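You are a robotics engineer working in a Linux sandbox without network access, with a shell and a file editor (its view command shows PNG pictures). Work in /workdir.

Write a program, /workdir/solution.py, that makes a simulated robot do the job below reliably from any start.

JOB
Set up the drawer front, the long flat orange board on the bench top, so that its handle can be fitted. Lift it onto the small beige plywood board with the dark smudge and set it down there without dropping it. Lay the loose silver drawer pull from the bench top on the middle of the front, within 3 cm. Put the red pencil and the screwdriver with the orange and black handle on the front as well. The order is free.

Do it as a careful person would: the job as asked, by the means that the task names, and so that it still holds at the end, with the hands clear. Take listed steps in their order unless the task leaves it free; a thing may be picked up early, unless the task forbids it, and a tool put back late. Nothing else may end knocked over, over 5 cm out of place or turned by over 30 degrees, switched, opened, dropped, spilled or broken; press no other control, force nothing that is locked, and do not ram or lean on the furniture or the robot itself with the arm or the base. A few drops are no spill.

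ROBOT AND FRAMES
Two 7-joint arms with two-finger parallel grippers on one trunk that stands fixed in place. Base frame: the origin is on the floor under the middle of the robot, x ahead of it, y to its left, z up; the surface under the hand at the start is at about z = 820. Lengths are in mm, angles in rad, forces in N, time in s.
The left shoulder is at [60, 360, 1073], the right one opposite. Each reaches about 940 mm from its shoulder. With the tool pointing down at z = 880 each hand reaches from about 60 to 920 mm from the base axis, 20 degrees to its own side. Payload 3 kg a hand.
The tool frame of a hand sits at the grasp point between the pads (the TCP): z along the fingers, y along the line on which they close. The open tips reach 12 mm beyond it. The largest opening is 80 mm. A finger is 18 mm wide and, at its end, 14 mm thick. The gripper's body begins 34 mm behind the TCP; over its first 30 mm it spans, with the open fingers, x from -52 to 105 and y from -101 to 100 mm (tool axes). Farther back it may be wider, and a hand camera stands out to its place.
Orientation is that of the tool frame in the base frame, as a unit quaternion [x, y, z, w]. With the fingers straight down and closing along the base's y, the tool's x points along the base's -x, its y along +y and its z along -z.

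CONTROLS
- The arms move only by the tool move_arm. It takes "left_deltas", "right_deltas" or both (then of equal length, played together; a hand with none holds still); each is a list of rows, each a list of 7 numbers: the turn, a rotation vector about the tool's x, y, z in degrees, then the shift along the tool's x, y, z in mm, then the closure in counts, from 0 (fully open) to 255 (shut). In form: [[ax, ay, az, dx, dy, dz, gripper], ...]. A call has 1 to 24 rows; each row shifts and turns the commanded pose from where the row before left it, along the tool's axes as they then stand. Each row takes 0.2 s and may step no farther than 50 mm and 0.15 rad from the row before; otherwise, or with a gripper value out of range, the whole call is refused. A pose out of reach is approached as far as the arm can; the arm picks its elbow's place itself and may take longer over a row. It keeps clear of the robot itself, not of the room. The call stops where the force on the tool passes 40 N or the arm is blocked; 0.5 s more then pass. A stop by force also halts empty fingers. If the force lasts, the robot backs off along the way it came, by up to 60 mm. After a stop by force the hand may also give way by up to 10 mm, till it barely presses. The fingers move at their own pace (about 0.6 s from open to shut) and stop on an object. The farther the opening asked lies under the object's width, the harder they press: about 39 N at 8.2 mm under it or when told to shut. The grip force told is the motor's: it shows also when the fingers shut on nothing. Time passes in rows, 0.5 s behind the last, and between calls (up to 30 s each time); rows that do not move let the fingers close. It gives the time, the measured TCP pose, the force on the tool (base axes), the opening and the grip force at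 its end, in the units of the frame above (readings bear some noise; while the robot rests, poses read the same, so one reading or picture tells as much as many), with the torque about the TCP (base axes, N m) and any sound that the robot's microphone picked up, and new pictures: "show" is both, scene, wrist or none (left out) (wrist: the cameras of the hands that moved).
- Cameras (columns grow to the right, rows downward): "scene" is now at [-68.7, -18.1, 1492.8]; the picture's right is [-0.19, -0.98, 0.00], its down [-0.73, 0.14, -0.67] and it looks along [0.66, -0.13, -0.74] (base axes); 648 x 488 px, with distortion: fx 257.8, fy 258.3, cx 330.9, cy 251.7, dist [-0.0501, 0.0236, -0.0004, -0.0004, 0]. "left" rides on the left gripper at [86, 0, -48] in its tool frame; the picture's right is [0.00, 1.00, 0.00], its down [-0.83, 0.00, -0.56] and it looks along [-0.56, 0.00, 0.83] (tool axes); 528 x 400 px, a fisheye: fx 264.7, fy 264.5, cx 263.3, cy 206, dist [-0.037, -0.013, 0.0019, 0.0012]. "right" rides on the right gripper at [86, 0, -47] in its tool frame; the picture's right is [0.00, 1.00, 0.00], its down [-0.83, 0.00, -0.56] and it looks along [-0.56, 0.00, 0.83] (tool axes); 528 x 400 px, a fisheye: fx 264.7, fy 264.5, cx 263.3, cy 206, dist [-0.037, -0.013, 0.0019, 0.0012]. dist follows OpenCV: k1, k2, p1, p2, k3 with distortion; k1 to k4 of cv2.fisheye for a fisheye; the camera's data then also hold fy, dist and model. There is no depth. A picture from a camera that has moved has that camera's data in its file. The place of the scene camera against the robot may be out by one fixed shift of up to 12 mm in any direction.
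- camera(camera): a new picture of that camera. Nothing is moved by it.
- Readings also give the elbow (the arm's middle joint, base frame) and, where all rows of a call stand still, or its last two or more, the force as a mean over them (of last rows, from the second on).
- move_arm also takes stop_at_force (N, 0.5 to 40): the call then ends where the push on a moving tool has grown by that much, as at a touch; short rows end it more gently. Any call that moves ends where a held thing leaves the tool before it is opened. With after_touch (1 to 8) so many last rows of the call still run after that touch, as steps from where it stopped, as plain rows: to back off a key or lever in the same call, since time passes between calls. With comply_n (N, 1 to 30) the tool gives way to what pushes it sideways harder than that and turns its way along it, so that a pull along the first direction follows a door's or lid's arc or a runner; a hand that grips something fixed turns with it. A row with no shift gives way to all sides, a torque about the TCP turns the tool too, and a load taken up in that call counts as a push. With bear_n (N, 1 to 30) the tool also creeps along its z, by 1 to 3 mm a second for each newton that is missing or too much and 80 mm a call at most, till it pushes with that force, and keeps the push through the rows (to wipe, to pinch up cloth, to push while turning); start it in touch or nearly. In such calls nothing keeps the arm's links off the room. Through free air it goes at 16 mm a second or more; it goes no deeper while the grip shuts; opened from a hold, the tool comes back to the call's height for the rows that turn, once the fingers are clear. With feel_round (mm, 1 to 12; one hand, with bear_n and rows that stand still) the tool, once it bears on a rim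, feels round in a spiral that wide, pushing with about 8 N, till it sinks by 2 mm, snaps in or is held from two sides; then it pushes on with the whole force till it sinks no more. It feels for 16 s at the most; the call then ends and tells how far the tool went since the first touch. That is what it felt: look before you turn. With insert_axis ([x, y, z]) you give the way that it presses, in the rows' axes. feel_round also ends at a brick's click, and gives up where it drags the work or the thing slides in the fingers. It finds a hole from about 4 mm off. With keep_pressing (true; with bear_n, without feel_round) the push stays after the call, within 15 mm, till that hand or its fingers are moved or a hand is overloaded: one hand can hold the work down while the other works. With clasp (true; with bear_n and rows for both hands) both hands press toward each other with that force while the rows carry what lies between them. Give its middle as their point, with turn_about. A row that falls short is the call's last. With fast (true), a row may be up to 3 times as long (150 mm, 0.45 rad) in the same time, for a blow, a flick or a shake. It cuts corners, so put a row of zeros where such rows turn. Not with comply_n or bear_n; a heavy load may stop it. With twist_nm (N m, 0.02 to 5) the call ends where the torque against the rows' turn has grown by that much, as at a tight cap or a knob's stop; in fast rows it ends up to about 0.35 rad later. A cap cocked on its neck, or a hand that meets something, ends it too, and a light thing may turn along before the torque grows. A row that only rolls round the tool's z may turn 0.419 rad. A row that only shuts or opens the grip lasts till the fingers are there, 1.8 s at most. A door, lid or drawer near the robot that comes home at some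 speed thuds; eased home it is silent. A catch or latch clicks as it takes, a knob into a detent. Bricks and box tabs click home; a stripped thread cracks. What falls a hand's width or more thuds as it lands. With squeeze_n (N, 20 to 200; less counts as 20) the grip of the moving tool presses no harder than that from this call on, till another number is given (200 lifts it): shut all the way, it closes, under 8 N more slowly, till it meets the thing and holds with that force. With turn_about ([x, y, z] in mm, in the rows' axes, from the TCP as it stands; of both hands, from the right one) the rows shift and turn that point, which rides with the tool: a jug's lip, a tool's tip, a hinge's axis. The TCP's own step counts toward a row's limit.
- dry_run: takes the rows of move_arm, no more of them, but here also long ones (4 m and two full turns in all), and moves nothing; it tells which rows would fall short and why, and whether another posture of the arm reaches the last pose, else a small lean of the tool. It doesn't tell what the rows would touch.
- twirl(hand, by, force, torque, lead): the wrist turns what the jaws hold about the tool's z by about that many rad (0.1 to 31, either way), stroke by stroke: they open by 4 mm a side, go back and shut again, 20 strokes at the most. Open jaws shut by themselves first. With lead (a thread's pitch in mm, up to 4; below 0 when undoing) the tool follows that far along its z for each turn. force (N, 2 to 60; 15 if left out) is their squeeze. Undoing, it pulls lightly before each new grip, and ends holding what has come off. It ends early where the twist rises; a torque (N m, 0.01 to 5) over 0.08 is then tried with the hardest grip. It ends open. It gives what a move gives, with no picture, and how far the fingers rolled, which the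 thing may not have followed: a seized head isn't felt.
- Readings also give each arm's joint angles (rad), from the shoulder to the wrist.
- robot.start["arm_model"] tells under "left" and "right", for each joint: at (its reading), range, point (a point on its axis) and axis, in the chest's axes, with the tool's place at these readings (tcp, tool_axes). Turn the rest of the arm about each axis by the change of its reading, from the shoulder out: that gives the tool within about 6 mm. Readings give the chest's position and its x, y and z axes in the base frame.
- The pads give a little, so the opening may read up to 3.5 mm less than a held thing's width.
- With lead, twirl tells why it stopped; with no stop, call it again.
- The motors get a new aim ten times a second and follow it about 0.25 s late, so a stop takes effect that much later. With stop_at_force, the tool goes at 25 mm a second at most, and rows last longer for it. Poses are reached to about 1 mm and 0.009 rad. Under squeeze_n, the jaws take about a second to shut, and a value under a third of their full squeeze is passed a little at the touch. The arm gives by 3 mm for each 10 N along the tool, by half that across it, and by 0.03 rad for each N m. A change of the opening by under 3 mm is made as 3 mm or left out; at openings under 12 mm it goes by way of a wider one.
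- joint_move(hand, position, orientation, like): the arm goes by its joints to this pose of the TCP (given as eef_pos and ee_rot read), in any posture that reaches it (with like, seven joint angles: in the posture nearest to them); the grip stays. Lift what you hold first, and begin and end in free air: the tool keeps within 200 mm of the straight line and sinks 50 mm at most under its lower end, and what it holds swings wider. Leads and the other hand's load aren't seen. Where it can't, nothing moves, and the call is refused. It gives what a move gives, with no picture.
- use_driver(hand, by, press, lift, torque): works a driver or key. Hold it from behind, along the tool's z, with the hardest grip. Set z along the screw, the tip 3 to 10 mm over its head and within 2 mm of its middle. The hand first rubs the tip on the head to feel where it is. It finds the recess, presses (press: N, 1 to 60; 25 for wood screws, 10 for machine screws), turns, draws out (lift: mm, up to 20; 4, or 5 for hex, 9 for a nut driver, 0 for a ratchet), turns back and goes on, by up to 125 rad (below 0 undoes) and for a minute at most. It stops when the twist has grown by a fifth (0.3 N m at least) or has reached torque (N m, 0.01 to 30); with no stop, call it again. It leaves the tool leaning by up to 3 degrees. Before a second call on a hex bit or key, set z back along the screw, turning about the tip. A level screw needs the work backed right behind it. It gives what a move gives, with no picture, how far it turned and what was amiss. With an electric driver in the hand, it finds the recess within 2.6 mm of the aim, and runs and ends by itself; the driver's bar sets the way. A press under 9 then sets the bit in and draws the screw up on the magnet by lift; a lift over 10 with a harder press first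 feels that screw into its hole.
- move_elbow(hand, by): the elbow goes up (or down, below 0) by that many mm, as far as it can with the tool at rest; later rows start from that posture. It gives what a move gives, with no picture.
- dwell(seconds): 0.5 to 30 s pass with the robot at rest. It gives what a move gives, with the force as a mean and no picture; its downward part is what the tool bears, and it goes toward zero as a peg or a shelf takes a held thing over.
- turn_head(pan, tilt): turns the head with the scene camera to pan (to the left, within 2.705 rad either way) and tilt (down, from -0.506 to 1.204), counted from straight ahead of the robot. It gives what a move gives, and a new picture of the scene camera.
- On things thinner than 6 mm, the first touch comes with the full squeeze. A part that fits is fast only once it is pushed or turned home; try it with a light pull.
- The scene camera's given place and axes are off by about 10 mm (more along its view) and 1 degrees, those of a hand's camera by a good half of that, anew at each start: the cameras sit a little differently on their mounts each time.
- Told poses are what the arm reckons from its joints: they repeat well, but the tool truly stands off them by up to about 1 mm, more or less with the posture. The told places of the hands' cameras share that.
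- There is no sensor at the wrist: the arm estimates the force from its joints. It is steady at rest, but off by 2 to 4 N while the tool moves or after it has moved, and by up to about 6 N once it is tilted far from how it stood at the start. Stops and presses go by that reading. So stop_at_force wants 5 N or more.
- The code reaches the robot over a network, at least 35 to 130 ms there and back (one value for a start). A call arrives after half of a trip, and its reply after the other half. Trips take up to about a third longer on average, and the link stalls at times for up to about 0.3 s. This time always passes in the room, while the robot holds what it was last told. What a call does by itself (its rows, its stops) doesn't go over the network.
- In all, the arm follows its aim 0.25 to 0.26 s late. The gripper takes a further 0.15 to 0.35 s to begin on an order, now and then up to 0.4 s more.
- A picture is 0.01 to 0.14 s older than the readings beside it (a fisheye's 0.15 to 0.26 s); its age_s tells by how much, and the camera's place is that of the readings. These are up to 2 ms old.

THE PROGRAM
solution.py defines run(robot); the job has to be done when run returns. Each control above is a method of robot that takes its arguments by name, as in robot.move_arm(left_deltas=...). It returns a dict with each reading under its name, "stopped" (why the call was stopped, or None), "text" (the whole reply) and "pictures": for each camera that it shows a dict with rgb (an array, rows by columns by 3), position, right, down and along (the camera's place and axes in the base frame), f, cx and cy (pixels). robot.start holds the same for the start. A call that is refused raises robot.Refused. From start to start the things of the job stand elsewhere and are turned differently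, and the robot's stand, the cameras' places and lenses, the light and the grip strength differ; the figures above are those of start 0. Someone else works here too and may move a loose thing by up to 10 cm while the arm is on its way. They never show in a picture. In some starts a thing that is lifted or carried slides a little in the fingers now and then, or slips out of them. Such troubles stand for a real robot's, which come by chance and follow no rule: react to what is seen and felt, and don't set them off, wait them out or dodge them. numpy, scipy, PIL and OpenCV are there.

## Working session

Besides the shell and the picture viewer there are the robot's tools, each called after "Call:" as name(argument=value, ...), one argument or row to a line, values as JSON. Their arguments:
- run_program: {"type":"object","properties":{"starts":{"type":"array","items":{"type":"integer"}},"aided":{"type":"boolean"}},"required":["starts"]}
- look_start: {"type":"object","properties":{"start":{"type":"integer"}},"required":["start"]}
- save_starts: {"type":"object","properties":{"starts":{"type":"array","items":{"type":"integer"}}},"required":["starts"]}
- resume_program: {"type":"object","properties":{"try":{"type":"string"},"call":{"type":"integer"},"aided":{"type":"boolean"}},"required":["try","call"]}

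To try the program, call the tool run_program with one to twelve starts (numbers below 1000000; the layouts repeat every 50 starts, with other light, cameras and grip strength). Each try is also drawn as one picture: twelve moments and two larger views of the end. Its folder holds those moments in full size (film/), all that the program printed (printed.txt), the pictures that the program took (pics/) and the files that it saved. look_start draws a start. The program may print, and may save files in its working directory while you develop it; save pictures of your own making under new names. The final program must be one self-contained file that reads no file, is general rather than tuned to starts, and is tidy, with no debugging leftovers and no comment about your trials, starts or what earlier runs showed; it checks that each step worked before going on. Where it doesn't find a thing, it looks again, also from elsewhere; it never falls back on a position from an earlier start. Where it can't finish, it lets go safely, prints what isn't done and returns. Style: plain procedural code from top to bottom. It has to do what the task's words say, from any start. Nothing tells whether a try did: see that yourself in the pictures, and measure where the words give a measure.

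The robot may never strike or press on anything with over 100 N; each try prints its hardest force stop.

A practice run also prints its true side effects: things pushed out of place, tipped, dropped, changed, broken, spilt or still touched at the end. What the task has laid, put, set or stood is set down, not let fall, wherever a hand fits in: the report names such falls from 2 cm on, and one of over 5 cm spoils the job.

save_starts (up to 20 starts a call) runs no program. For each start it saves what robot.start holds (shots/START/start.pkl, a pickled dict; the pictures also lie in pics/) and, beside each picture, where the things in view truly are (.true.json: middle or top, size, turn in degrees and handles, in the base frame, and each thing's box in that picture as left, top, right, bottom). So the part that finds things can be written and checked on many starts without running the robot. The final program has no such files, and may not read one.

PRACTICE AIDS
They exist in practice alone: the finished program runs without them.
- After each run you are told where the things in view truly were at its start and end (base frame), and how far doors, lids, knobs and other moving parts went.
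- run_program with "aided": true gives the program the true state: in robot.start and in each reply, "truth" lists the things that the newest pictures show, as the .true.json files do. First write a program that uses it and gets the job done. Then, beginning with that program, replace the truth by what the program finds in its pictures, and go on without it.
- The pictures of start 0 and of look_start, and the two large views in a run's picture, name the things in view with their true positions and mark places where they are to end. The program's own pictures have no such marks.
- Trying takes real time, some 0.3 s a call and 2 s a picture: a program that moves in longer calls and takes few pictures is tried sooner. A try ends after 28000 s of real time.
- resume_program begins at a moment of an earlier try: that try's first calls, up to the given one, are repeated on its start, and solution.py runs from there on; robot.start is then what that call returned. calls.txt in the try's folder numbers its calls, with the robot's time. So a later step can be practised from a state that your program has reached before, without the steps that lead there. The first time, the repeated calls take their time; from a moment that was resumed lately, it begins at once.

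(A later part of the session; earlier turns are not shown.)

View /workdir/v/a.png

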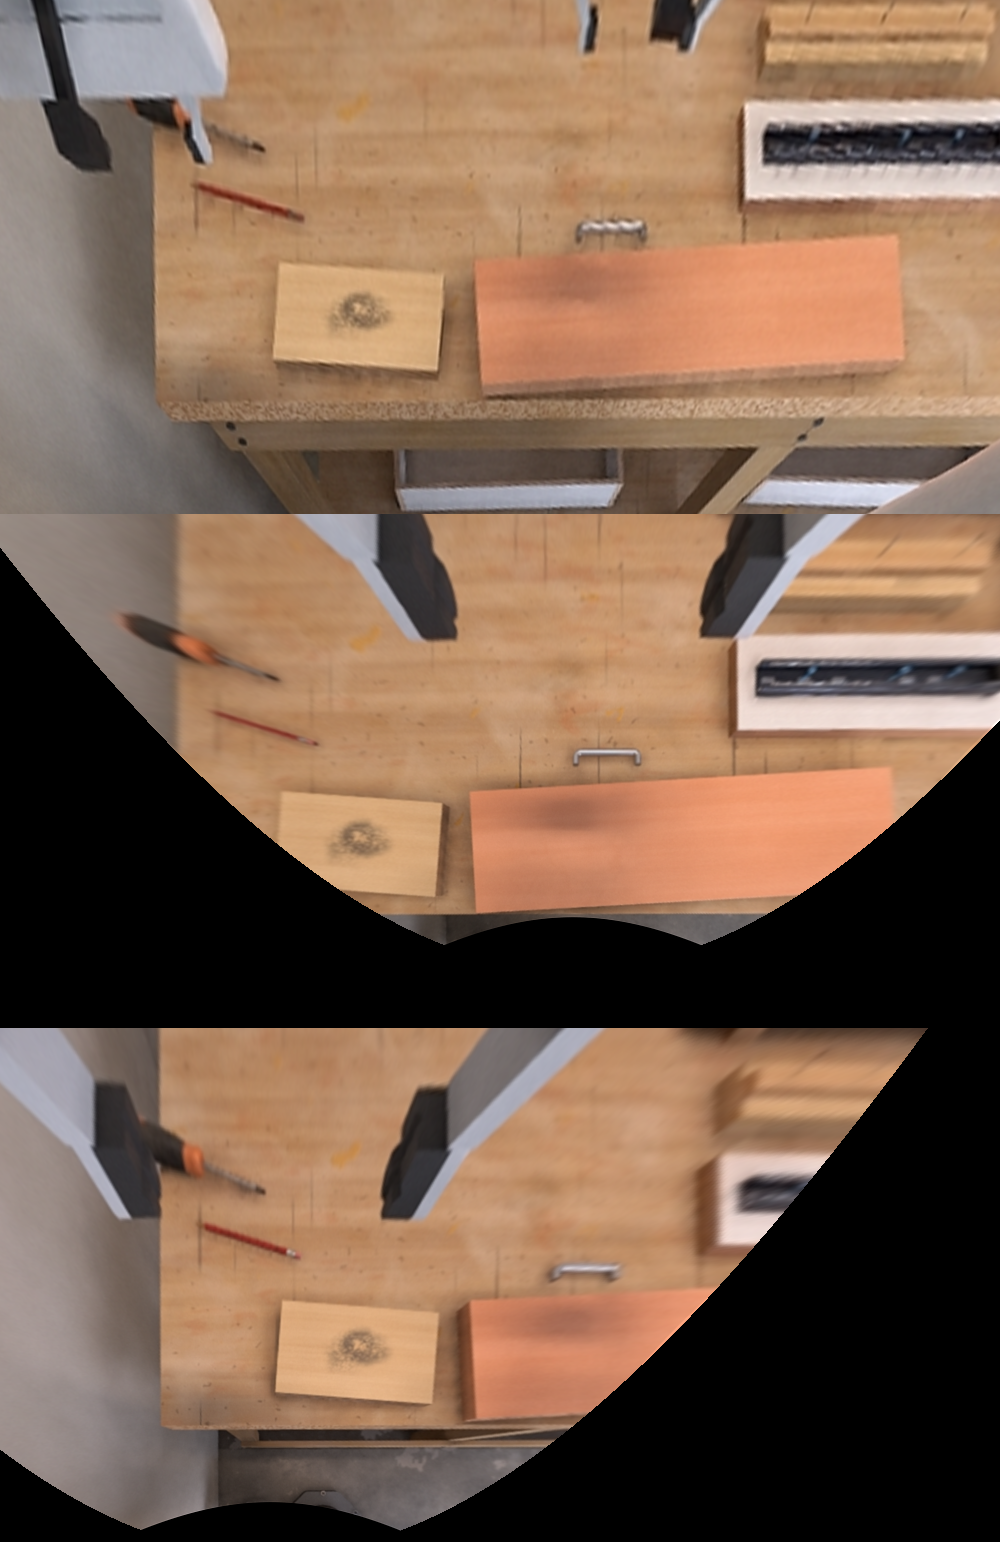

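```bash
cd /workdir; cat > mot.py <<'E'
import numpy as np, cv2, pickle, os
from scipy.spatial.transform import Rotation as Rot
np.set_printoptions(precision=2,suppress=True,linewidth=200)
DOWN=np.diag([-1.,1.,-1.])
S={}
def down(yaw): return Rot.from_euler('z',yaw,degrees=True).as_matrix()@DOWN
def pose(h): return np.array(S[h+'_eef_pos']),Rot.from_quat(S[h+'_ee_rot']).as_matrix()
G={'left':0,'right':0}
def rows(p0,R0,p1,R1,n,g):
    w=Rot.from_matrix(R0.T@R1).as_rotvec()/n; out=[];R=R0
    for i in range(n):
        out.append([*np.degrees(w),*(R.T@(np.array(p1)-p0)/n),g]); R=R@Rot.from_rotvec(w).as_matrix()
    return [[float(x) for x in r] for r in out]
def go(robot,step=45,**kw):
    T={h:kw.pop(h) for h in ('left','right') if h in kw}
    n=1
    for h,(p,R) in T.items():
        p0,R0=pose(h); n=max(n,int(np.ceil(np.linalg.norm(p-p0)/step)),int(np.ceil(Rot.from_matrix(R0.T@R).magnitude()/0.14)))
    A={h:rows(*pose(h),*T[h],n,G[h]) for h in T}
    for i in range(0,n,24):
        S.update(robot.move_arm(**{h+'_deltas':A[h][i:i+24] for h in A},**kw))
        if S['stopped']: print('STOP',S['stopped']); break
    return S
def rep(tag=''):
    print('--',tag,S['time_s'],S['stopped'])
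    for h in ('left','right'):
        p,R=pose(h)
        print(h,p,Rot.from_matrix(R@DOWN).as_euler('xyz',degrees=True),'F',S[h+'_wrist_force'],'T',S[h+'_torque'],'w',S[h+'_gripper_width'],'q',S[h+'_joint angles'],'el',S[h+'_elbow'])
def truth(): return {t['name']:t for t in S['truth']}
E
cat > e1.py <<'E'
def run(robot):
    S.update(robot.start); print(os.getcwd())
    for h,p,yaw in [('left',(520,-10,834),90),('left',(420,-10,834),90),('left',(500,-100,834),97),('left',(420,-10,834),70),('left',(520,-10,834),-90),('right',(520,-650,834),90),('right',(520,-650,834),-90),('right',(520,-60,834),-90),('right',(545,-730,834),90),('left',(880,460,834),0),('left',(880,324,834),-50),('left',(960,324,834),-50),('left',(800,20,828),90)]:
        p0,R0=pose(h)
        r=robot.dry_run(**{h+'_deltas':rows(p0,R0,p,down(yaw),8,0)})
        print(h,p,yaw,{k:v for k,v in r.items() if k!='pictures'})
    go(robot,right=(np.array([520,-660,1000.]),down(90)))
    go(robot,left=(np.array([520,0,1000.]),down(90)),show='both'); rep(); print(S['text'])
    go(robot,left=(np.array([420,-10,900.]),down(97)),show='both'); rep(); print(S['text'])
E
cat mot.py e1.py > solution.py
```

```text
(no output)
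```

Call:
run_program(
  starts=[0],
  aided=true,
)

```text
start 0: the program ran to its end; ended at 11 s after 16 calls; force stops 0; side effects: none; picture: runs/003_start0/film.png
truly, at the start (base frame, mm): taped drawer front middle [520.0, -330.0, 831.0], turned -90.0 degrees; plywood board middle [556.0, 193.0, 829.0], turned -60.0 degrees; drawer pull middle [747.0, -58.0, 825.0], turned -90.0 degrees; pencil middle [765.0, 155.0, 824.0], turned -74.0 degrees; cross screwdriver middle [870.0, 331.0, 835.0], turned 27.0 degrees
truly, at the end (base frame, mm): taped drawer front middle [520.0, -330.0, 831.0], turned -90.0 degrees; plywood board middle [556.0, 193.0, 829.0], turned -60.0 degrees; drawer pull middle [747.0, -58.0, 825.0], turned -90.0 degrees; pencil middle [765.0, 155.0, 824.0], turned -74.0 degrees; cross screwdriver middle [870.0, 331.0, 835.0], turned 27.0 degrees; third runner screw middle [795.0, -695.0, 847.0], slid to 0.0 (shut 0.0, open 12.0); second runner screw middle [795.0, -620.0, 847.0], slid to 0.0 (shut 0.0, open 12.0); side panel middle [795.0, -600.0, 835.0], turned -90.0 degrees; first runner screw middle [795.0, -490.0, 847.0], slid to 0.0 (shut 0.0, open 12.0)
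truly, parts that move: third runner screw slides from 0 (shut) to 12 (open) mm: 0 at the start, 0 to 0 on the way, 0 at the end; second runner screw slides from 0 (shut) to 12 (open) mm: 0 at the start, 0 to 0 on the way, 0 at the end; first runner screw slides from 0 (shut) to 12 (open) mm: 0 at the start, 0 to 0 on the way, 0 at the end
, 835.0], 'size': [204.0, 34.0, 31.0], 'yaw': 27.0, 'tilt': 0, 'foot_top_z': [820.0, 851.0], 'handles': [[820.0, 305.0, 835.0]]}]}
--  9.2 None
left [ 520.8    0.1 1000. ] [-0.16  0.   90.08] F [-1.4, 2.6, -1.9] T [-0.38, -0.06, 0.04] w 80.0 q [-1.234, -0.915, 1.621, 1.953, 0.962, 1.302, 1.63] el [53.9, 94.1, 1263.2]
right [ 519.3 -659.9 1000.3] [ 0.   -0.16 90.  ] F [0.9, -0.4, -0.8] T [-0.01, 0.19, 0.06] w 80.0 q [-0.18, 0.091, -0.405, 2.157, 0.047, 0.902, -2.183] el [156.1, -411.0, 1380.9]
time_s: 9.2
left_eef_pos: [520.8, 0.1, 1000.0]
left_ee_rot: [0.708, -0.707, 0.001, -0.001]
left_wrist_force: [-1.4, 2.6, -1.9]
left_torque: [-0.38, -0.06, 0.04]
left_gripper_width: 80.0
left_gripper_force: 0.0
left_joint angles: [-1.234, -0.915, 1.621, 1.953, 0.962, 1.302, 1.63]
left_elbow: [53.9, 94.1, 1263.2]
right_eef_pos: [519.3, -659.9, 1000.3]
right_ee_rot: [-0.707, 0.707, 0.001, 0.001]
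right_wrist_force: [0.9, -0.4, -0.8]
right_torque: [-0.01, 0.19, 0.06]
right_gripper_width: 80.0
right_gripper_force: 0.0
right_joint angles: [-0.18, 0.091, -0.405, 2.157, 0.047, 0.902, -2.183]
right_elbow: [156.1, -411.0, 1380.9]
left joints allow a turn about the tool's z of: [5.76, -0.524]
chest position: [0.1, -0.0, 1073.0]
chest axes: [[1.0, 0.0, 0.0], [0.0, 1.0, 0.0], [0.0, 0.0, 1.0]]
head pan, tilt: [-0.188, 0.838]
--  10.6 None
left [419.5  -9.6 900.5] [ 0.17  0.15 97.22] F [0.0, 0.9, -1.0] T [-0.32, 0.04, 0.01] w 80.0 q [-0.967, -0.983, 1.689, 2.248, 1.154, 1.134, 1.754] el [-24.9, 92.9, 1239.8]
right [ 519.5 -660.   999.8] [ 0.   -0.16 90.  ] F [0.2, 0.0, 0.7] T [0.05, -0.01, -0.1] w 80.0 q [-0.18, 0.091, -0.405, 2.157, 0.047, 0.902, -2.183] el [157.0, -411.0, 1381.2]
time_s: 10.6
left_eef_pos: [419.5, -9.6, 900.5]
left_ee_rot: [0.75, -0.661, 0.0, 0.002]
left_wrist_force: [0.0, 0.9, -1.0]
left_torque: [-0.32, 0.04, 0.01]
left_gripper_width: 80.0
left_gripper_force: 0.1
left_joint angles: [-0.967, -0.983, 1.689, 2.248, 1.154, 1.134, 1.754]
left_elbow: [-24.9, 92.9, 1239.8]
right_eef_pos: [519.5, -660.0, 999.8]
right_ee_rot: [-0.707, 0.707, 0.001, 0.001]
right_wrist_force: [0.2, 0.0, 0.7]
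right_torque: [0.05, -0.01, -0.1]
right_gripper_width: 80.0
right_gripper_force: 0.0
right_joint angles: [-0.18, 0.091, -0.405, 2.157, 0.047, 0.902, -2.183]
right_elbow: [157.0, -411.0, 1381.2]
left joints allow a turn about the tool's z of: [5.934, -0.349]
chest position: [0.1, -0.0, 1073.0]
chest axes: [[1.0, 0.0, 0.0], [0.0, 1.0, 0.0], [0.0, 0.0, 1.0]]
head pan, tilt: [-0.188, 0.838]
```

```bash
cd /workdir; head -16 runs/003_start0/printed.txt | sed "s/'truth.*//" | cut -c1-500; ls runs/003_start0 runs/003_start0/*/
```

```text
/workdir/runs/003_start0
left (520, -10, 834) 90 {'stopped': None, 'text': 'every row is in reach', 'every row is in reach': '', 
left (420, -10, 834) 90 {'stopped': None, 'text': 'every row is in reach', 'every row is in reach': '', 
left (500, -100, 834) 97 {'stopped': None, 'text': 'every row is in reach', 'every row is in reach': '', 
left (420, -10, 834) 70 {'stopped': None, 'text': 'every row is in reach', 'every row is in reach': '', 
left (520, -10, 834) -90 {'stopped': None, 'text': 'every row is in reach', 'every row is in reach': '', 
right (520, -650, 834) 90 {'stopped': None, 'text': 'every row is in reach', 'every row is in reach': '', 
right (520, -650, 834) -90 {'stopped': None, 'text': 'every row is in reach', 'every row is in reach': '', 
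right (520, -60, 834) -90 {'stopped': None, 'text': 'every row is in reach', 'every row is in reach': '', 
right (545, -730, 834) 90 {'stopped': None, 'text': 'every row is in reach', 'every row is in reach': '', 
left (880, 460, 834) 0 {'stopped': None, 'text': 'left hand would fall short: row 8 (row 8: the arm is stretched; short by 24.0 mm and 0.0 rad; no clear posture reaches the last pose from here; it does with the tool turned by [0.0, -0.524, 0.0] rad about the base axes)', 'left hand would fall short': 'row 8 (row 8: the arm is stretched; short by 24.0 mm and 0.0 rad; no clear posture reaches the last pose from here; it does with the tool turned by [0.0, -0.524, 0.0] rad about the base axes)', 
left (880, 324, 834) -50 {'stopped': None, 'text': 'left hand would fall short: row 8 (row 8: the arm is stretched; short by 17.0 mm and 0.035 rad; no clear posture reaches the last pose from here; it does with the tool turned by [-0.052, -0.524, 0.0] rad about the base axes)', 'left hand would fall short': 'row 8 (row 8: the arm is stretched; short by 17.0 mm and 0.035 rad; no clear posture reaches the last pose from here; it does with the tool turned by [-0.052, -0.524, 0.0] rad about the base
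left (960, 324, 834) -50 {'stopped': None, 'text': 'left hand would fall short: row 7, 8 (row 7: the arm is stretched; short by 45.0 mm and 0.07 rad; no clear posture reaches the last pose from here)', 'left hand would fall short': 'row 7, 8 (row 7: the arm is stretched; short by 45.0 mm and 0.07 rad; no clear posture reaches the last pose from here)', 
left (800, 20, 828) 90 {'stopped': None, 'text': 'left hand would fall short: row 8 (row 8: the arm is stretched; short by 10.0 mm and 0.035 rad; no clear posture reaches the last pose from here; it does with the tool turned by [0.0, -0.524, 0.0] rad about the base axes)', 'left hand would fall short': 'row 8 (row 8: the arm is stretched; short by 10.0 mm and 0.035 rad; no clear posture reaches the last pose from here; it does with the tool turned by [0.0, -0.524, 0.0] rad about the base axes)',
--  9.2 None
left [ 520.8    0.1 1000. ] [-0.16  0.   90.08] F [-1.4, 2.6, -1.9] T [-0.38, -0.06, 0.04] w 80.0 q [-1.234, -0.915, 1.621, 1.953, 0.962, 1.302, 1.63] el [53.9, 94.1, 1263.2]
runs/003_start0:
calls.txt
film
film.png
pics
printed.txt
solution.py

runs/003_start0/film/:
00_0s.png
01_0s.png
02_9s.png
03_9s.png
04_9s.png
05_9s.png
06_11s.png
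07_11s.png
08_11s.png
09_11s.png
10_11s.png
11_11s.png

runs/003_start0/pics/:
000_left.json
000_left.png
000_right.json
000_right.png
000_scene.json
000_scene.png
015_left.json
015_left.png
015_scene.json
015_scene.png
016_left.json
016_left.png
016_scene.json
016_scene.png
```

View /workdir/runs/003_start0/film.png

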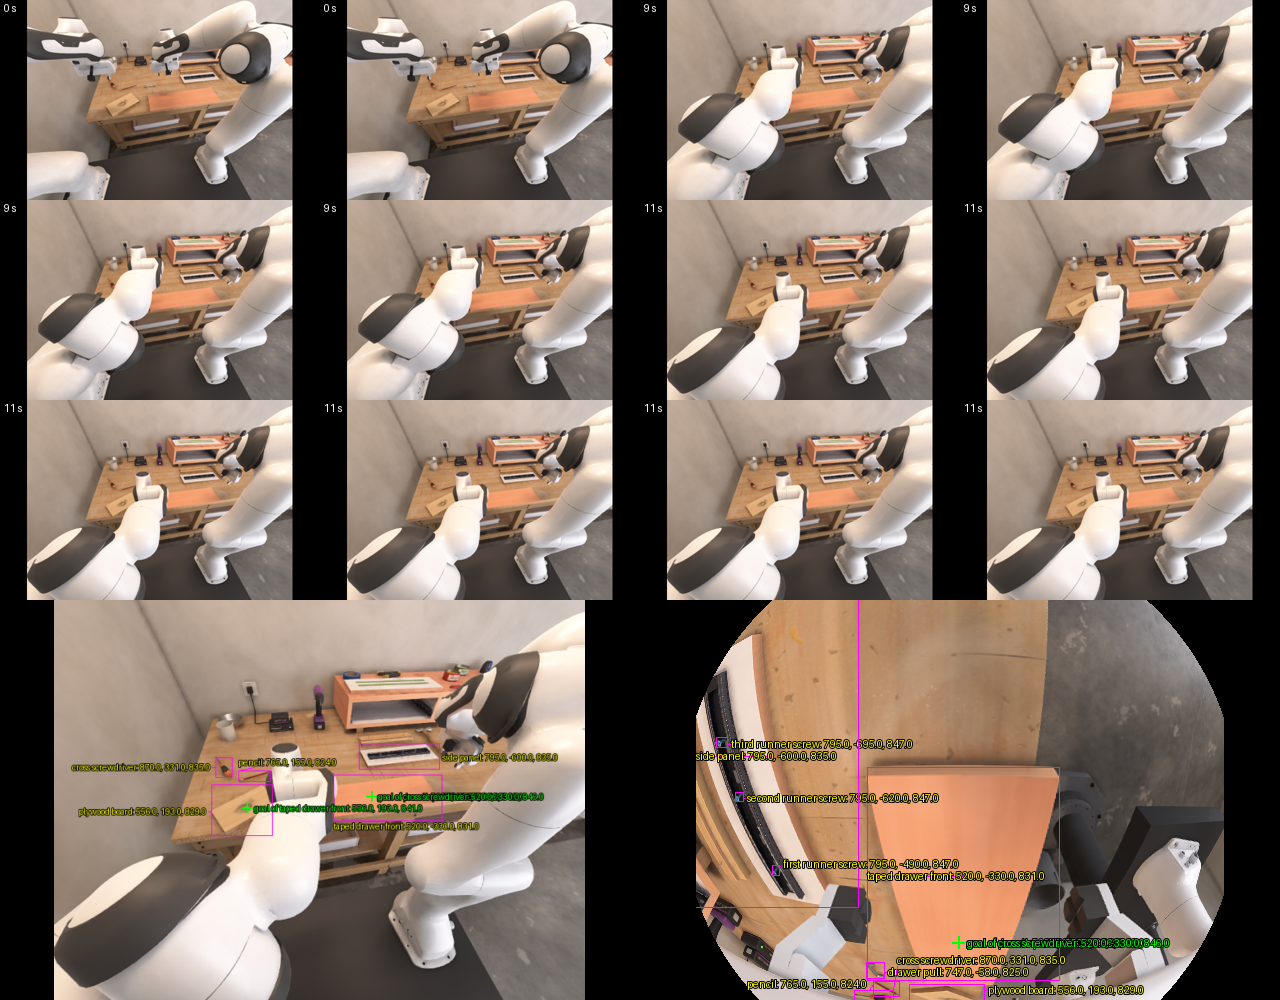

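```bash
cd /workdir; cat > e2.py <<'E'
def run(robot):
    S.update(robot.start); T=truth()
    c=np.array(T['taped drawer front']['centre']); b=np.array(T['plywood board']['centre'])
    R=down(90); u=np.array([0,1.,0])
    def at(d,z): return dict(left=(np.r_[(c+u*d)[:2],z],R),right=(np.r_[(c-u*d)[:2],z],R))
    go(robot,**at(325,1000)); go(robot,**at(325,860)); rep()
    go(robot,**at(325,835),step=10,stop_at_force=8,show='wrist'); rep('down')
    go(robot,**at(317,835),step=5); rep('near')
    def clasp(d,n,**kw):
        A={h+'_deltas':[[0,0,0,*map(float,pose(h)[1].T@np.array(d)/n),0]]*n for h in G}
        mid=(pose('left')[0]-pose('right')[0])/2
        S.update(robot.move_arm(**A,clasp=True,bear_n=28,turn_about=[float(x) for x in pose('right')[1].T@mid],**kw)); rep('clasp %s'%(d,))
        print([l for l in S['text'].split('\n') if not l.startswith(('left_','right_','chest','head','time'))])
        if kw.get('show'): print(truth().get('taped drawer front'))
    clasp((0,0,0),8,show='wrist')
    clasp((0,0,30),6,show='wrist')
    S.update(robot.dwell(seconds=3)); rep('dwell')
    clasp((b[0]-c[0],b[1]-c[1]-30,0),24,show='both')
    clasp((0,0,-10),4,show='wrist')
    clasp((0,0,-4),2,show='wrist')
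    clasp((0,0,-4),2,show='wrist')
    go(robot,left=(pose('left')[0]+u*12,R),right=(pose('right')[0]-u*12,R),step=4,show='wrist'); rep('open'); print(truth().get('taped drawer front'))
    go(robot,left=(pose('left')[0]+[0,0,100],R),right=(pose('right')[0]+[0,0,100],R),show='wrist'); rep('up')
E
cat mot.py e2.py > solution.py
```

```text
(no output)
```

Call:
run_program(
  starts=[0],
  aided=true,
)

```text
start 0: the program ran to its end; ended at 28 s after 13 calls; force stops 1, the hardest at 45 N; side effects: none; picture: runs/004_start0/film.png
truly, at the start (base frame, mm): taped drawer front middle [520.0, -330.0, 831.0], turned -90.0 degrees; plywood board middle [556.0, 193.0, 829.0], turned -60.0 degrees; drawer pull middle [747.0, -58.0, 825.0], turned -90.0 degrees; pencil middle [765.0, 155.0, 824.0], turned -74.0 degrees; cross screwdriver middle [870.0, 331.0, 835.0], turned 27.0 degrees
truly, at the end (base frame, mm): taped drawer front middle [532.0, -184.0, 841.0], turned -90.0 degrees; plywood board middle [557.0, 202.0, 829.0], turned -60.0 degrees; drawer pull middle [747.0, -58.0, 825.0], turned -90.0 degrees; pencil middle [765.0, 155.0, 824.0], turned -74.0 degrees; cross screwdriver middle [870.0, 331.0, 835.0], turned 27.0 degrees
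truly, parts that move: first runner screw slides from 0 (shut) to 12 (open) mm: 0 at the start, 0 to 0 on the way, 0 at the end
gs are from after the stop); the commanded pose is now the measured one
left [555.5 394.4 849.5] [-0.    0.16 89.68] F [-0.5, -0.8, -1.3] T [-0.17, 0.02, -0.05] w 80.0 q [0.756, 0.361, -0.775, 2.389, 0.506, 0.545, 1.136] el [220.9, 288.1, 1348.0]
right [559.9 -72.5 868.4] [-0.   -0.65 90.16] F [1.1, -1.5, 1.9] T [0.04, -0.01, -0.02] w 80.0 q [0.478, 0.38, 0.042, 2.128, -0.01, 0.627, -1.047] el [230.9, -268.0, 1336.0]
["left joints allow a turn about the tool's z of: [5.236, -1.222]", "right joints allow a turn about the tool's z of: [3.84, -3.142]", 'stops so far: 1, the hardest at 45 N', 'stopped in row 2 (right hand): the force on the tool passed its limit at 45 N (the readings are from after the stop); the commanded pose is now the measured one']
{'name': 'taped drawer front', 'centre': [532.0, -185.0, 841.0], 'size': [612.0, 178.0, 23.0], 'yaw': -90.0, 'tilt': 2, 'foot_top_z': [819.0, 862.0]}
-- clasp (0, 0, -4) 24.9 None
left [555.4 382.3 845.7] [-0.    0.16 89.68] F [-1.8, 0.0, -1.4] T [-0.17, -0.15, 0.07] w 80.0 q [0.766, 0.37, -0.759, 2.389, 0.517, 0.538, 1.154] el [222.0, 283.0, 1346.0]
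right [561.3 -62.9 868.4] [-0.   -0.65 90.08] F [0.2, -6.5, 12.3] T [0.11, -0.13, -0.03] w 80.0 q [0.487, 0.394, 0.047, 2.105, -0.012, 0.635, -1.033] el [232.9, -264.0, 1333.0]
["left joints allow a turn about the tool's z of: [5.236, -1.222]", "right joints allow a turn about the tool's z of: [3.665, -3.316]", 'stops so far: 1, the hardest at 45 N']
{'name': 'taped drawer front', 'centre': [532.0, -183.0, 841.0], 'size': [612.0, 178.0, 23.0], 'yaw': -90.0, 'tilt': 2, 'foot_top_z': [819.0, 862.0]}
-- open 26.3 None
left [555.3 394.7 845.8] [ 0.    0.32 90.32] F [-2.3, 0.1, -0.6] T [-0.08, -0.37, -0.05] w 80.0 q [0.744, 0.372, -0.763, 2.386, 0.52, 0.541, 1.136] el [224.0, 287.0, 1346.0]
right [560.1 -69.8 868.3] [-0.   -0.16 90.32] F [1.3, 5.2, 11.5] T [-0.04, 0.14, 0.17] w 80.0 q [0.482, 0.386, 0.042, 2.119, -0.021, 0.634, -1.04] el [231.0, -265.9, 1334.7]
{'name': 'taped drawer front', 'centre': [532.0, -184.0, 841.0], 'size': [612.0, 178.0, 23.0], 'yaw': -90.0, 'tilt': 2, 'foot_top_z': [819.0, 862.0]}
-- up 27.5 None
left [555.5 394.5 945.4] [-0.24 -0.41 89.6 ] F [-2.4, 0.3, -0.2] T [-0.12, -0.16, -0.24] w 80.0 q [0.946, 0.061, -1.014, 2.388, 0.07, 0.719, 1.445] el [153.0, 349.9, 1386.0]
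right [560.2 -74.  962.9] [ 0.16  0.32 89.92] F [-0.6, -0.2, -1.1] T [-0.07, -0.03, 0.03] w 80.0 q [0.469, 0.213, 0.052, 2.086, -0.019, 0.846, -1.037] el [188.9, -288.9, 1364.0]
```

```bash
cd /workdir; head -40 runs/004_start0/printed.txt | sed "s/ q \[.*//; s/\"left joints[^\"]*\", \"right joints[^\"]*\"//" | cut -c1-400; cat > mont.py <<'E'
import sys,cv2,numpy as np,glob
# mont.py out cols scale files...
out,cols,sc=sys.argv[1],int(sys.argv[2]),float(sys.argv[3]); ims=[]
for f in sys.argv[4:]:
    i=cv2.resize(cv2.imread(f),(int(528*sc),int(400*sc)),interpolation=cv2.INTER_AREA if sc<=1 else cv2.INTER_CUBIC); cv2.putText(i,f.split('/')[-1][:-4],(3,14),0,0.5,(0,255,0),1); ims.append(i)
while len(ims)%cols: ims.append(ims[0]*0)
cv2.imwrite(out,np.vstack([np.hstack(ims[i:i+cols]) for i in range(0,len(ims),cols)]))
E
cd runs/004_start0/pics; python3 /workdir/mont.py /workdir/v/a.png 3 1 00[567]_left.png 00[567]_right.png
```

```text
--  5.4 None
left [519.3  -4.8 860. ] [ 0.    0.   90.16] F [0.3, -0.3, -0.1] T [-0.03, 0.06, -0.02] w 80.0
right [ 518.9 -654.9  860.7] [ 0.08 -0.4  89.59] F [0.7, -0.6, 1.3] T [0.04, 0.07, 0.19] w 80.0
-- down 7.0 None
left [519.8  -5.7 835.2] [ 0.   -0.16 90.  ] F [-0.8, 0.4, 0.1] T [-0.04, -0.01, 0.0] w 80.0
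right [ 520.8 -654.5  834.2] [ 0.16  0.16 90.16] F [0.6, -0.5, -0.4] T [0.0, 0.08, 0.18] w 80.0
-- near 8.1 None
left [519.7 -13.5 835.4] [ 0.08  0.41 89.51] F [-1.1, -1.5, 0.3] T [0.04, 0.15, -0.22] w 80.0
right [ 519.6 -647.2  835. ] [-0.32  0.32 90.16] F [0.8, -1.0, 0.8] T [0.11, 0.08, 0.08] w 80.0
-- clasp (0, 0, 0) 10.3 None
left [521.6 -15.4 834.4] [ 0.16  0.49 89.84] F [-12.0, 27.7, 5.8] T [-0.42, -0.18, -0.08] w 79.8
right [ 519.9 -645.4  836.9] [-0.65  0.16 90.16] F [4.7, -29.4, -3.4] T [0.25, 0.07, 0.31] w 79.8
[]
{'name': 'taped drawer front', 'centre': [520.0, -330.0, 831.0], 'size': [612.0, 178.0, 23.0], 'yaw': -90.0, 'tilt': 0, 'foot_top_z': [820.0, 843.0]}
-- clasp (0, 0, 30) 12.1 None
left [524.1 -14.3 859.5] [ 0.4   0.08 89.6 ] F [0.0, 28.8, -5.5] T [-0.48, -0.04, -0.34] w 80.0
right [ 518.9 -644.3  864. ] [-0.49  0.16 89.84] F [0.2, -29.1, -7.1] T [0.1, -0.08, 0.19] w 79.8
[]
{'name': 'taped drawer front', 'centre': [521.0, -329.0, 857.0], 'size': [612.0, 178.0, 23.0], 'yaw': -90.0, 'tilt': 0, 'foot_top_z': [845.0, 870.0]}
-- dwell 15.8 None
left [522.5 -14.3 860.1] [ 0.41 -0.24 89.84] F [0.0, 29.2, -7.1] T [-0.43, 0.05, -0.28] w 80.0
right [ 519.3 -644.5  864.5] [-0.49  0.16 89.92] F [1.4, -28.9, -6.6] T [0.02, -0.12, 0.15] w 79.8
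-- clasp (np.float64(36.0), np.float64(493.0), 0) 21.2 None
left [555.7 417.5 860.9] [-0.    0.32 89.68] F [-0.9, 0.1, -0.5] T [-0.1, -0.05, -0.09] w 80.0
right [556.6 -95.1 867.7] [ 0.    0.   90.16] F [0.0, -5.4, 9.1] T [0.12, 0.2, 0.3] w 80.0
[]
{'name': 'taped drawer front', 'centre': [531.0, -188.0, 841.0], 'size': [612.0, 178.0, 23.0], 'yaw': -90.0, 'tilt': 2, 'foot_top_z': [819.0, 862.0]}
-- clasp (0, 0, -10) 22.7 None
left [555.8 398.8 851.3] [-0.08  0.24 89.68] F [1.7, 0.7, 0.6] T [-0.29, 0.37, 0.07] w 80.0
right [559.5 -76.2 868. ] [-0.   -0.49 90.16] F [-3.3, -12.9, 31.8] T [0.06, 0.24, 0.29] w 80.0
[]
{'name': 'taped drawer front', 'centre': [532.0, -185.0, 840.0], 'size': [612.0, 178.0, 23.0], 'yaw': -90.0, 'tilt': 2, 'foot_top_z': [819.0, 862.0]}
-- clasp (0, 0, -4) 23.8 stopped in row 2 (right hand): the force on the tool passed its limit at 45 N (the readings are from after the stop); the commanded pose is now the measured one
left [555.5 394.4 849.5] [-0.    0.16 89.68] F [-0.5, -0.8, -1.3] T [-0.17, 0.02, -0.05] w 80.0
right [559.9 -72.5 868.4] [-0.   -0.65 90.16] F [1.1, -1.5, 1.9] T [0.04, -0.01, -0.02] w 80.0
[, 'stops so far: 1, the hardest at 45 N', 'stopped in row 2 (right hand): the force on the tool passed its limit at 45 N (the readings are from after the stop); the commanded pose is now the measured one']
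{'name': 'taped drawer front', 'centre': [532.0, -185.0, 841.0], 'size': [612.0, 178.0, 23.0], 'yaw': -90.0, 'tilt': 2, 'foot_top_z': [819.0, 862.0]}
-- clasp (0, 0, -4) 24.9 None
left [555.4 382.3 845.7] [-0.    0.16 89.68] F [-1.8, 0.0, -1.4] T [-0.17, -0.15, 0.07] w 80.0
right [561.3 -62.9 868.4] [-0.   -0.65 90.08] F [0.2, -6.5, 12.3] T [0.11, -0.13, -0.03] w 80.0
```

View /workdir/v/a.png

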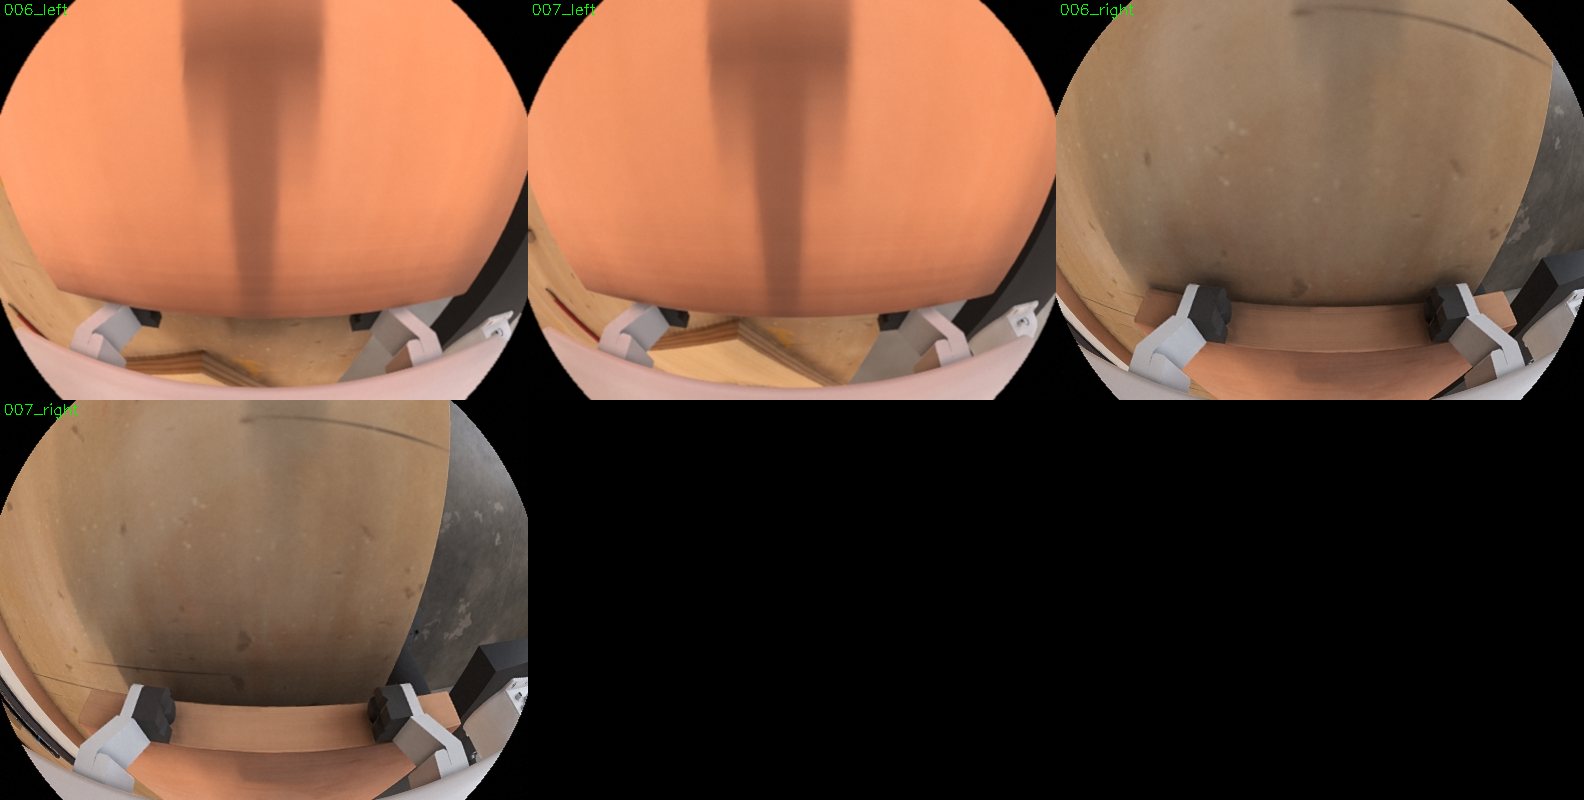

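```bash
cd /workdir; cat runs/004_start0/calls.txt | cut -c1-150; cat >> mot.py <<'E'
def clasp(robot,d,n,F=28,**kw):
    A={h+'_deltas':[[0,0,0,*map(float,pose(h)[1].T@np.array(d)/n),G[h]]]*n for h in G}
    mid=(pose('left')[0]-pose('right')[0])/2
    if F: kw.update(clasp=True,bear_n=F,turn_about=[float(x) for x in pose('right')[1].T@mid])
    S.update(robot.move_arm(**A,**kw)); brief()
def brief():
    t=truth().get('taped drawer front',{}) if 'truth' in S else {}
    print(S['time_s'],pose('left')[0],pose('right')[0],'gap %.1f'%np.linalg.norm(pose('left')[0]-pose('right')[0]),S['left_wrist_force'],S['right_wrist_force'],t.get('centre'),t.get('foot_top_z'),t.get('yaw'),S['left_elbow'],S['stopped'] or '',[l for l in S['text'].split('\n') if not l.startswith(('left','right','chest','head','time'))] or '')
E
cat > e3.py <<'E'
def run(robot):
    S.update(robot.start)
    for i in range(10): clasp(robot,(3.6,50,0),8,F=30,show='wrist')
E
cat mot.py e3.py > solution.py
```

```text
1 3.9 s move_arm
2 5.4 s move_arm
3 7.0 s move_arm
4 8.1 s move_arm
5 10.3 s move_arm
6 12.1 s move_arm
7 15.8 s dwell
8 21.2 s move_arm
9 22.7 s move_arm
10 23.8 s move_arm
11 24.9 s move_arm
12 26.3 s move_arm
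13 27.5 s move_arm
```

Call:
resume_program(
  try="004_start0",
  call=8,
  aided=true,
)

```text
start 0: the program ran to its end; ended at 37 s after 10 calls; force stops 0; side effects: marked board was pushed out of place; picture: runs/005_start0/film.png
truly, at the start (base frame, mm): taped drawer front middle [520.0, -330.0, 831.0], turned -90.0 degrees; plywood board middle [556.0, 193.0, 829.0], turned -60.0 degrees; drawer pull middle [747.0, -58.0, 825.0], turned -90.0 degrees; pencil middle [765.0, 155.0, 824.0], turned -74.0 degrees; cross screwdriver middle [870.0, 331.0, 835.0], turned 27.0 degrees
truly, at the end (base frame, mm): taped drawer front middle [542.0, -83.0, 841.0], turned -89.0 degrees; plywood board middle [560.0, 303.0, 829.0], turned -58.0 degrees; pencil middle [765.0, 155.0, 824.0], turned -74.0 degrees; cross screwdriver middle [870.0, 331.0, 835.0], turned 27.0 degrees
23.5 [559.2 442.1 861.2] [561.  -18.2 869.3] gap 460.4 [-0.7, -0.3, -1.2] [-0.1, -5.7, 10.9] [533.0, -166.0, 841.0] [819.0, 862.0] -90.0 [224.9, 301.8, 1349.0]  
25.8 [562.5 466.4 860.5] [565.4  56.8 870.8] gap 409.7 [-1.0, 0.3, -0.2] [1.4, -6.4, 12.6] [535.0, -143.0, 841.0] [819.0, 862.0] -90.0 [234.0, 308.0, 1344.0]  
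28.0 [565.5 492.4 860.5] [569.1 130.4 872.4] gap 362.2 [-2.1, -1.8, -1.6] [1.3, -9.2, 17.9] [537.0, -118.0, 841.0] [819.0, 862.0] -89.0 [242.0, 314.0, 1340.1]  
30.3 [569.3 518.7 860.9] [573.5 204.3 874.3] gap 314.7 [-0.7, -2.2, 0.1] [0.5, -8.6, 19.1] [541.0, -91.0, 841.0] [819.0, 862.0] -89.0 [251.0, 321.1, 1335.0]  
32.3 [573.2 538.6 860.7] [574.  263.7 862.8] gap 274.9 [-1.9, -0.8, -0.6] [0.8, -0.8, -0.7] [542.0, -83.0, 841.0] [819.0, 862.0] -89.0 [258.0, 327.2, 1330.0]  
33.1 [573.2 538.4 860.7] [573.1 264.  862.9] gap 274.4 [-2.0, -0.7, -0.7] [1.3, -0.8, 0.6] [542.0, -83.0, 841.0] [819.0, 862.0] -89.0 [258.0, 327.2, 1330.0]  
34.0 [573.4 539.4 860.8] [573.2 264.  862.9] gap 275.4 [-2.5, 0.2, -0.8] [1.3, -1.0, 0.3] [542.0, -83.0, 841.0] [819.0, 862.0] -89.0 [259.0, 328.2, 1330.0]  
34.9 [574.2 539.2 860.8] [572.2 265.  862.8] gap 274.2 [-2.7, -0.5, -1.7] [-0.2, -1.1, 0.1] [542.0, -83.0, 841.0] [819.0, 862.0] -89.0 [258.9, 327.0, 1330.0]  
35.7 [574.6 540.4 860.9] [571.3 265.4 863.1] gap 275.0 [-1.8, -1.0, -1.1] [0.5, -0.1, -0.5] [542.0, -83.0, 841.0] [819.0, 862.0] -89.0 [259.9, 328.0, 1329.0]  
36.5 [574.5 540.3 860.9] [570.5 266.3 862.9] gap 274.0 [-1.9, -1.0, -1.0] [1.9, -0.2, -0.7] [542.0, -83.0, 841.0] [819.0, 862.0] -89.0 [259.9, 328.0, 1329.0]
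```

Call:
resume_program(
  try="004_start0",
  call=7,
  aided=true,
)

```text
start 0: the program ran to its end; ended at 38 s after 10 calls; force stops 0; side effects: taped front is still touched; picture: runs/006_start0/film.png
truly, at the start (base frame, mm): taped drawer front middle [520.0, -330.0, 831.0], turned -90.0 degrees; plywood board middle [556.0, 193.0, 829.0], turned -60.0 degrees; drawer pull middle [747.0, -58.0, 825.0], turned -90.0 degrees; pencil middle [765.0, 155.0, 824.0], turned -74.0 degrees; cross screwdriver middle [870.0, 331.0, 835.0], turned 27.0 degrees
truly, at the end (base frame, mm): taped drawer front middle [557.0, 168.0, 851.0], turned -90.0 degrees; plywood board middle [556.0, 193.0, 829.0], turned -60.0 degrees; drawer pull middle [747.0, -58.0, 825.0], turned -90.0 degrees; pencil middle [765.0, 155.0, 824.0], turned -74.0 degrees; cross screwdriver middle [870.0, 331.0, 835.0], turned 27.0 degrees
truly, parts that move: first runner screw slides from 0 (shut) to 12 (open) mm: 0 at the start, 0 to 0 on the way, 0 at the end
18.0 [525.5  35.8 860.7] [ 521.9 -594.1  864.1] gap 629.9 [0.1, 30.2, -7.3] [-0.4, -30.9, -5.8] [523.0, -279.0, 858.0] [846.0, 870.0] -90.0 [166.0, 177.1, 1322.0]  
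20.3 [528.2  86.2 861. ] [ 525.9 -543.5  863. ] gap 629.7 [-2.0, 33.0, -6.3] [1.3, -31.4, -4.7] [526.0, -228.0, 858.0] [846.0, 870.0] -90.0 [169.0, 197.0, 1334.0]  
22.5 [531.6 135.7 860.8] [ 530.3 -494.1  863.2] gap 629.8 [-1.5, 29.3, -7.4] [-0.1, -29.7, -5.4] [530.0, -179.0, 858.0] [846.0, 870.0] -90.0 [173.0, 216.0, 1343.1]  
24.8 [534.1 185.7 861.1] [ 533.7 -444.   862. ] gap 629.7 [-1.5, 29.3, -6.1] [-0.7, -30.8, -5.8] [533.0, -129.0, 857.0] [844.0, 870.0] -90.0 [178.0, 234.1, 1351.0]  
27.0 [537.8 234.9 861.9] [ 538.  -394.9  861.7] gap 629.8 [-1.0, 31.0, -6.6] [0.8, -30.2, -5.2] [537.0, -80.0, 857.0] [844.0, 871.0] -90.0 [183.1, 252.1, 1356.1]  
29.3 [541.1 284.1 861.2] [ 542.5 -345.6  861.1] gap 629.7 [0.0, 27.7, -7.4] [-1.6, -30.4, -5.4] [541.0, -30.0, 857.0] [844.0, 870.0] -90.0 [189.0, 265.8, 1358.0]  
31.5 [545.1 333.6 861.6] [ 546.3 -296.   860.9] gap 629.6 [0.1, 28.1, -6.3] [-0.4, -30.3, -6.8] [545.0, 19.0, 857.0] [844.0, 870.0] -90.0 [197.1, 279.0, 1358.1]  
33.7 [548.6 383.2 861.4] [ 550.3 -246.2  861.1] gap 629.4 [-1.0, 28.9, -6.1] [-0.4, -29.3, -6.5] [548.0, 69.0, 857.0] [844.0, 870.0] -90.0 [207.2, 290.0, 1355.9]  
36.0 [553.9 432.1 861.9] [ 555.1 -197.2  860.4] gap 629.3 [-1.8, 28.9, -3.6] [-0.7, -31.0, -5.4] [553.0, 118.0, 851.0] [836.0, 867.0] -90.0 [219.1, 300.1, 1352.0]  
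38.2 [556.9 481.4 861.6] [ 558.8 -147.5  859.7] gap 628.9 [0.4, 29.6, -6.5] [0.9, -30.8, -4.9] [557.0, 167.0, 851.0] [835.0, 866.0] -90.0 [233.0, 310.9, 1345.8]
```

```bash
cd /workdir; cat > e4.py <<'E'
def run(robot):
    S.update(robot.start); T=truth()
    c=np.array(T['taped drawer front']['centre']); u=np.array([0,1.,0])
    def at(d,z,t):
        out={}
        for h,s in (('left',1),('right',-1)):
            R=Rot.from_euler('x',-s*t,degrees=True).as_matrix()@down(90)
            tip=np.r_[(c+s*u*(306+d))[:2],z]
            out[h]=(tip-R@np.array([9*s,0,12]),R)
        return out
    go(robot,**at(10,1000,0))
    for t,g in ((0,0),(4,0),(10,0),(25,0),(0,255),(10,255)):
        G.update(left=g,right=g)
        print('== tilt',t,'grip',g)
        go(robot,**at(8,880,t),step=10); go(robot,**at(8,839,t),step=10); go(robot,**at(2,839,t))
        clasp(robot,(0,0,0),10,F=15)
        for i in range(3): clasp(robot,(0,0,-4.5),5,F=15)
        go(robot,**at(10,830,t))
E
cat mot.py e4.py > solution.py
```

```text
(no output)
```

Call:
run_program(
  starts=[0],
  aided=true,
)

```text
start 0: the program ran to its end; ended at 82 s after 49 calls; force stops 0; side effects: none; picture: runs/007_start0/film.png
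truly, at the start (base frame, mm): taped drawer front middle [520.0, -330.0, 831.0], turned -90.0 degrees; plywood board middle [556.0, 193.0, 829.0], turned -60.0 degrees; drawer pull middle [747.0, -58.0, 825.0], turned -90.0 degrees; pencil middle [765.0, 155.0, 824.0], turned -74.0 degrees; cross screwdriver middle [870.0, 331.0, 835.0], turned 27.0 degrees
truly, at the end (base frame, mm): taped drawer front middle [520.0, -330.0, 831.0], turned -90.0 degrees; plywood board middle [556.0, 193.0, 829.0], turned -60.0 degrees; drawer pull middle [747.0, -58.0, 825.0], turned -90.0 degrees; pencil middle [765.0, 155.0, 824.0], turned -74.0 degrees; cross screwdriver middle [870.0, 331.0, 835.0], turned 27.0 degrees; side panel middle [795.0, -600.0, 835.0], turned -90.0 degrees; first runner screw middle [795.0, -490.0, 847.0], slid to 0.0 (shut 0.0, open 12.0); cleat middle [960.0, -590.0, 834.0], turned -90.0 degrees
truly, parts that move: first runner screw slides from 0 (shut) to 12 (open) mm: 0 at the start, 0 to 0 on the way, 0 at the end
1222.0]  
39.8 [521.9 -13.6 845. ] [ 520.  -646.6  847.1] gap 633.0 [-2.8, 16.7, -1.8] [-0.2, -15.3, -0.3] [520.0, -330.0, 831.0] [820.0, 843.0] -90.0 [85.1, 70.0, 1220.0]  
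41.4 [522.3 -13.6 840.9] [ 520.  -646.6  842. ] gap 633.0 [0.6, 14.7, -0.1] [0.5, -15.1, -0.2] [520.0, -330.0, 831.0] [820.0, 843.0] -90.0 [87.1, 69.1, 1217.9]  
43.0 [522.6 -13.7 836.4] [ 520.6 -646.7  837.4] gap 633.0 [-0.2, 14.4, -0.2] [-0.2, -15.8, -0.3] [520.0, -330.0, 831.0] [820.0, 843.0] -90.0 [88.1, 67.9, 1216.0]  
== tilt 25 grip 0
50.5 [523.  -11.3 845.9] [ 519.  -649.   848.9] gap 637.7 [-0.7, 15.6, 0.4] [-0.4, -15.8, -1.3] [520.0, -330.0, 831.0] [820.0, 843.0] -90.0 [106.1, 87.0, 1247.1]  
52.2 [523.5 -11.3 841.6] [ 518.7 -649.1  844.5] gap 637.8 [-1.8, 14.8, -0.1] [-0.5, -16.1, 0.6] [520.0, -330.0, 831.0] [820.0, 843.0] -90.0 [107.1, 86.2, 1244.1]  
53.8 [523.7 -11.3 837.4] [ 518.4 -649.1  839.7] gap 637.8 [-1.3, 15.4, -0.5] [0.6, -14.1, -1.1] [520.0, -330.0, 831.0] [820.0, 843.0] -90.0 [107.9, 84.8, 1242.1]  
55.4 [524.1 -11.2 834.1] [ 518.1 -649.1  835.8] gap 637.9 [0.2, 14.8, 1.9] [0.1, -13.9, -0.9] [520.0, -330.0, 831.0] [820.0, 843.0] -90.0 [108.9, 84.0, 1240.1]  
== tilt 0 grip 255
63.2 [520.8 -15.4 850.1] [ 520.8 -644.7  851.5] gap 629.3 [-3.8, 14.9, 1.0] [-0.5, -15.8, -1.6] [520.0, -330.0, 831.0] [820.0, 843.0] -90.0 [78.2, 62.0, 1206.1]  
64.8 [521.2 -15.3 848. ] [ 521.1 -644.7  850. ] gap 629.4 [-2.8, 15.0, 5.0] [-0.5, -13.1, 4.2] [520.0, -330.0, 831.0] [820.0, 843.0] -90.0 [79.0, 62.1, 1205.0]  
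66.5 [521.9 -15.3 844. ] [ 521.2 -644.7  846.2] gap 629.4 [-1.4, 16.2, 5.2] [1.3, -14.1, 5.3] [520.0, -330.0, 831.0] [820.0, 843.0] -90.0 [79.9, 61.0, 1202.0]  
68.1 [521.6 -15.2 839.6] [ 521.  -644.7  841.4] gap 629.5 [-0.3, 13.5, 5.6] [0.0, -14.1, 5.3] [520.0, -330.0, 831.0] [820.0, 843.0] -90.0 [79.9, 60.0, 1201.0]  
== tilt 10 grip 255
75.9 [521.4 -13.4 849. ] [ 521.2 -646.7  851.3] gap 633.3 [0.0, 15.2, 0.1] [0.1, -15.6, 0.3] [520.0, -330.0, 831.0] [820.0, 843.0] -90.0 [86.1, 72.9, 1226.0]  
77.5 [521.5 -13.5 845. ] [ 521.5 -646.7  847.6] gap 633.2 [1.5, 13.3, 0.9] [0.5, -17.4, 0.9] [520.0, -330.0, 831.0] [820.0, 843.0] -90.0 [86.9, 72.2, 1224.1]  
79.2 [521.3 -13.4 840. ] [ 521.1 -646.5  843.2] gap 633.1 [-0.8, 15.9, 0.4] [0.4, -15.8, 0.3] [520.0, -330.0, 831.0] [820.0, 843.0] -90.0 [88.0, 71.0, 1222.0]  
80.8 [521.3 -13.5 835.6] [ 521.2 -646.6  838.2] gap 633.1 [-1.5, 14.1, 0.4] [0.2, -15.6, 1.0] [520.0, -330.0, 831.0] [820.0, 843.0] -90.0 [89.0, 70.0, 1220.1]
```

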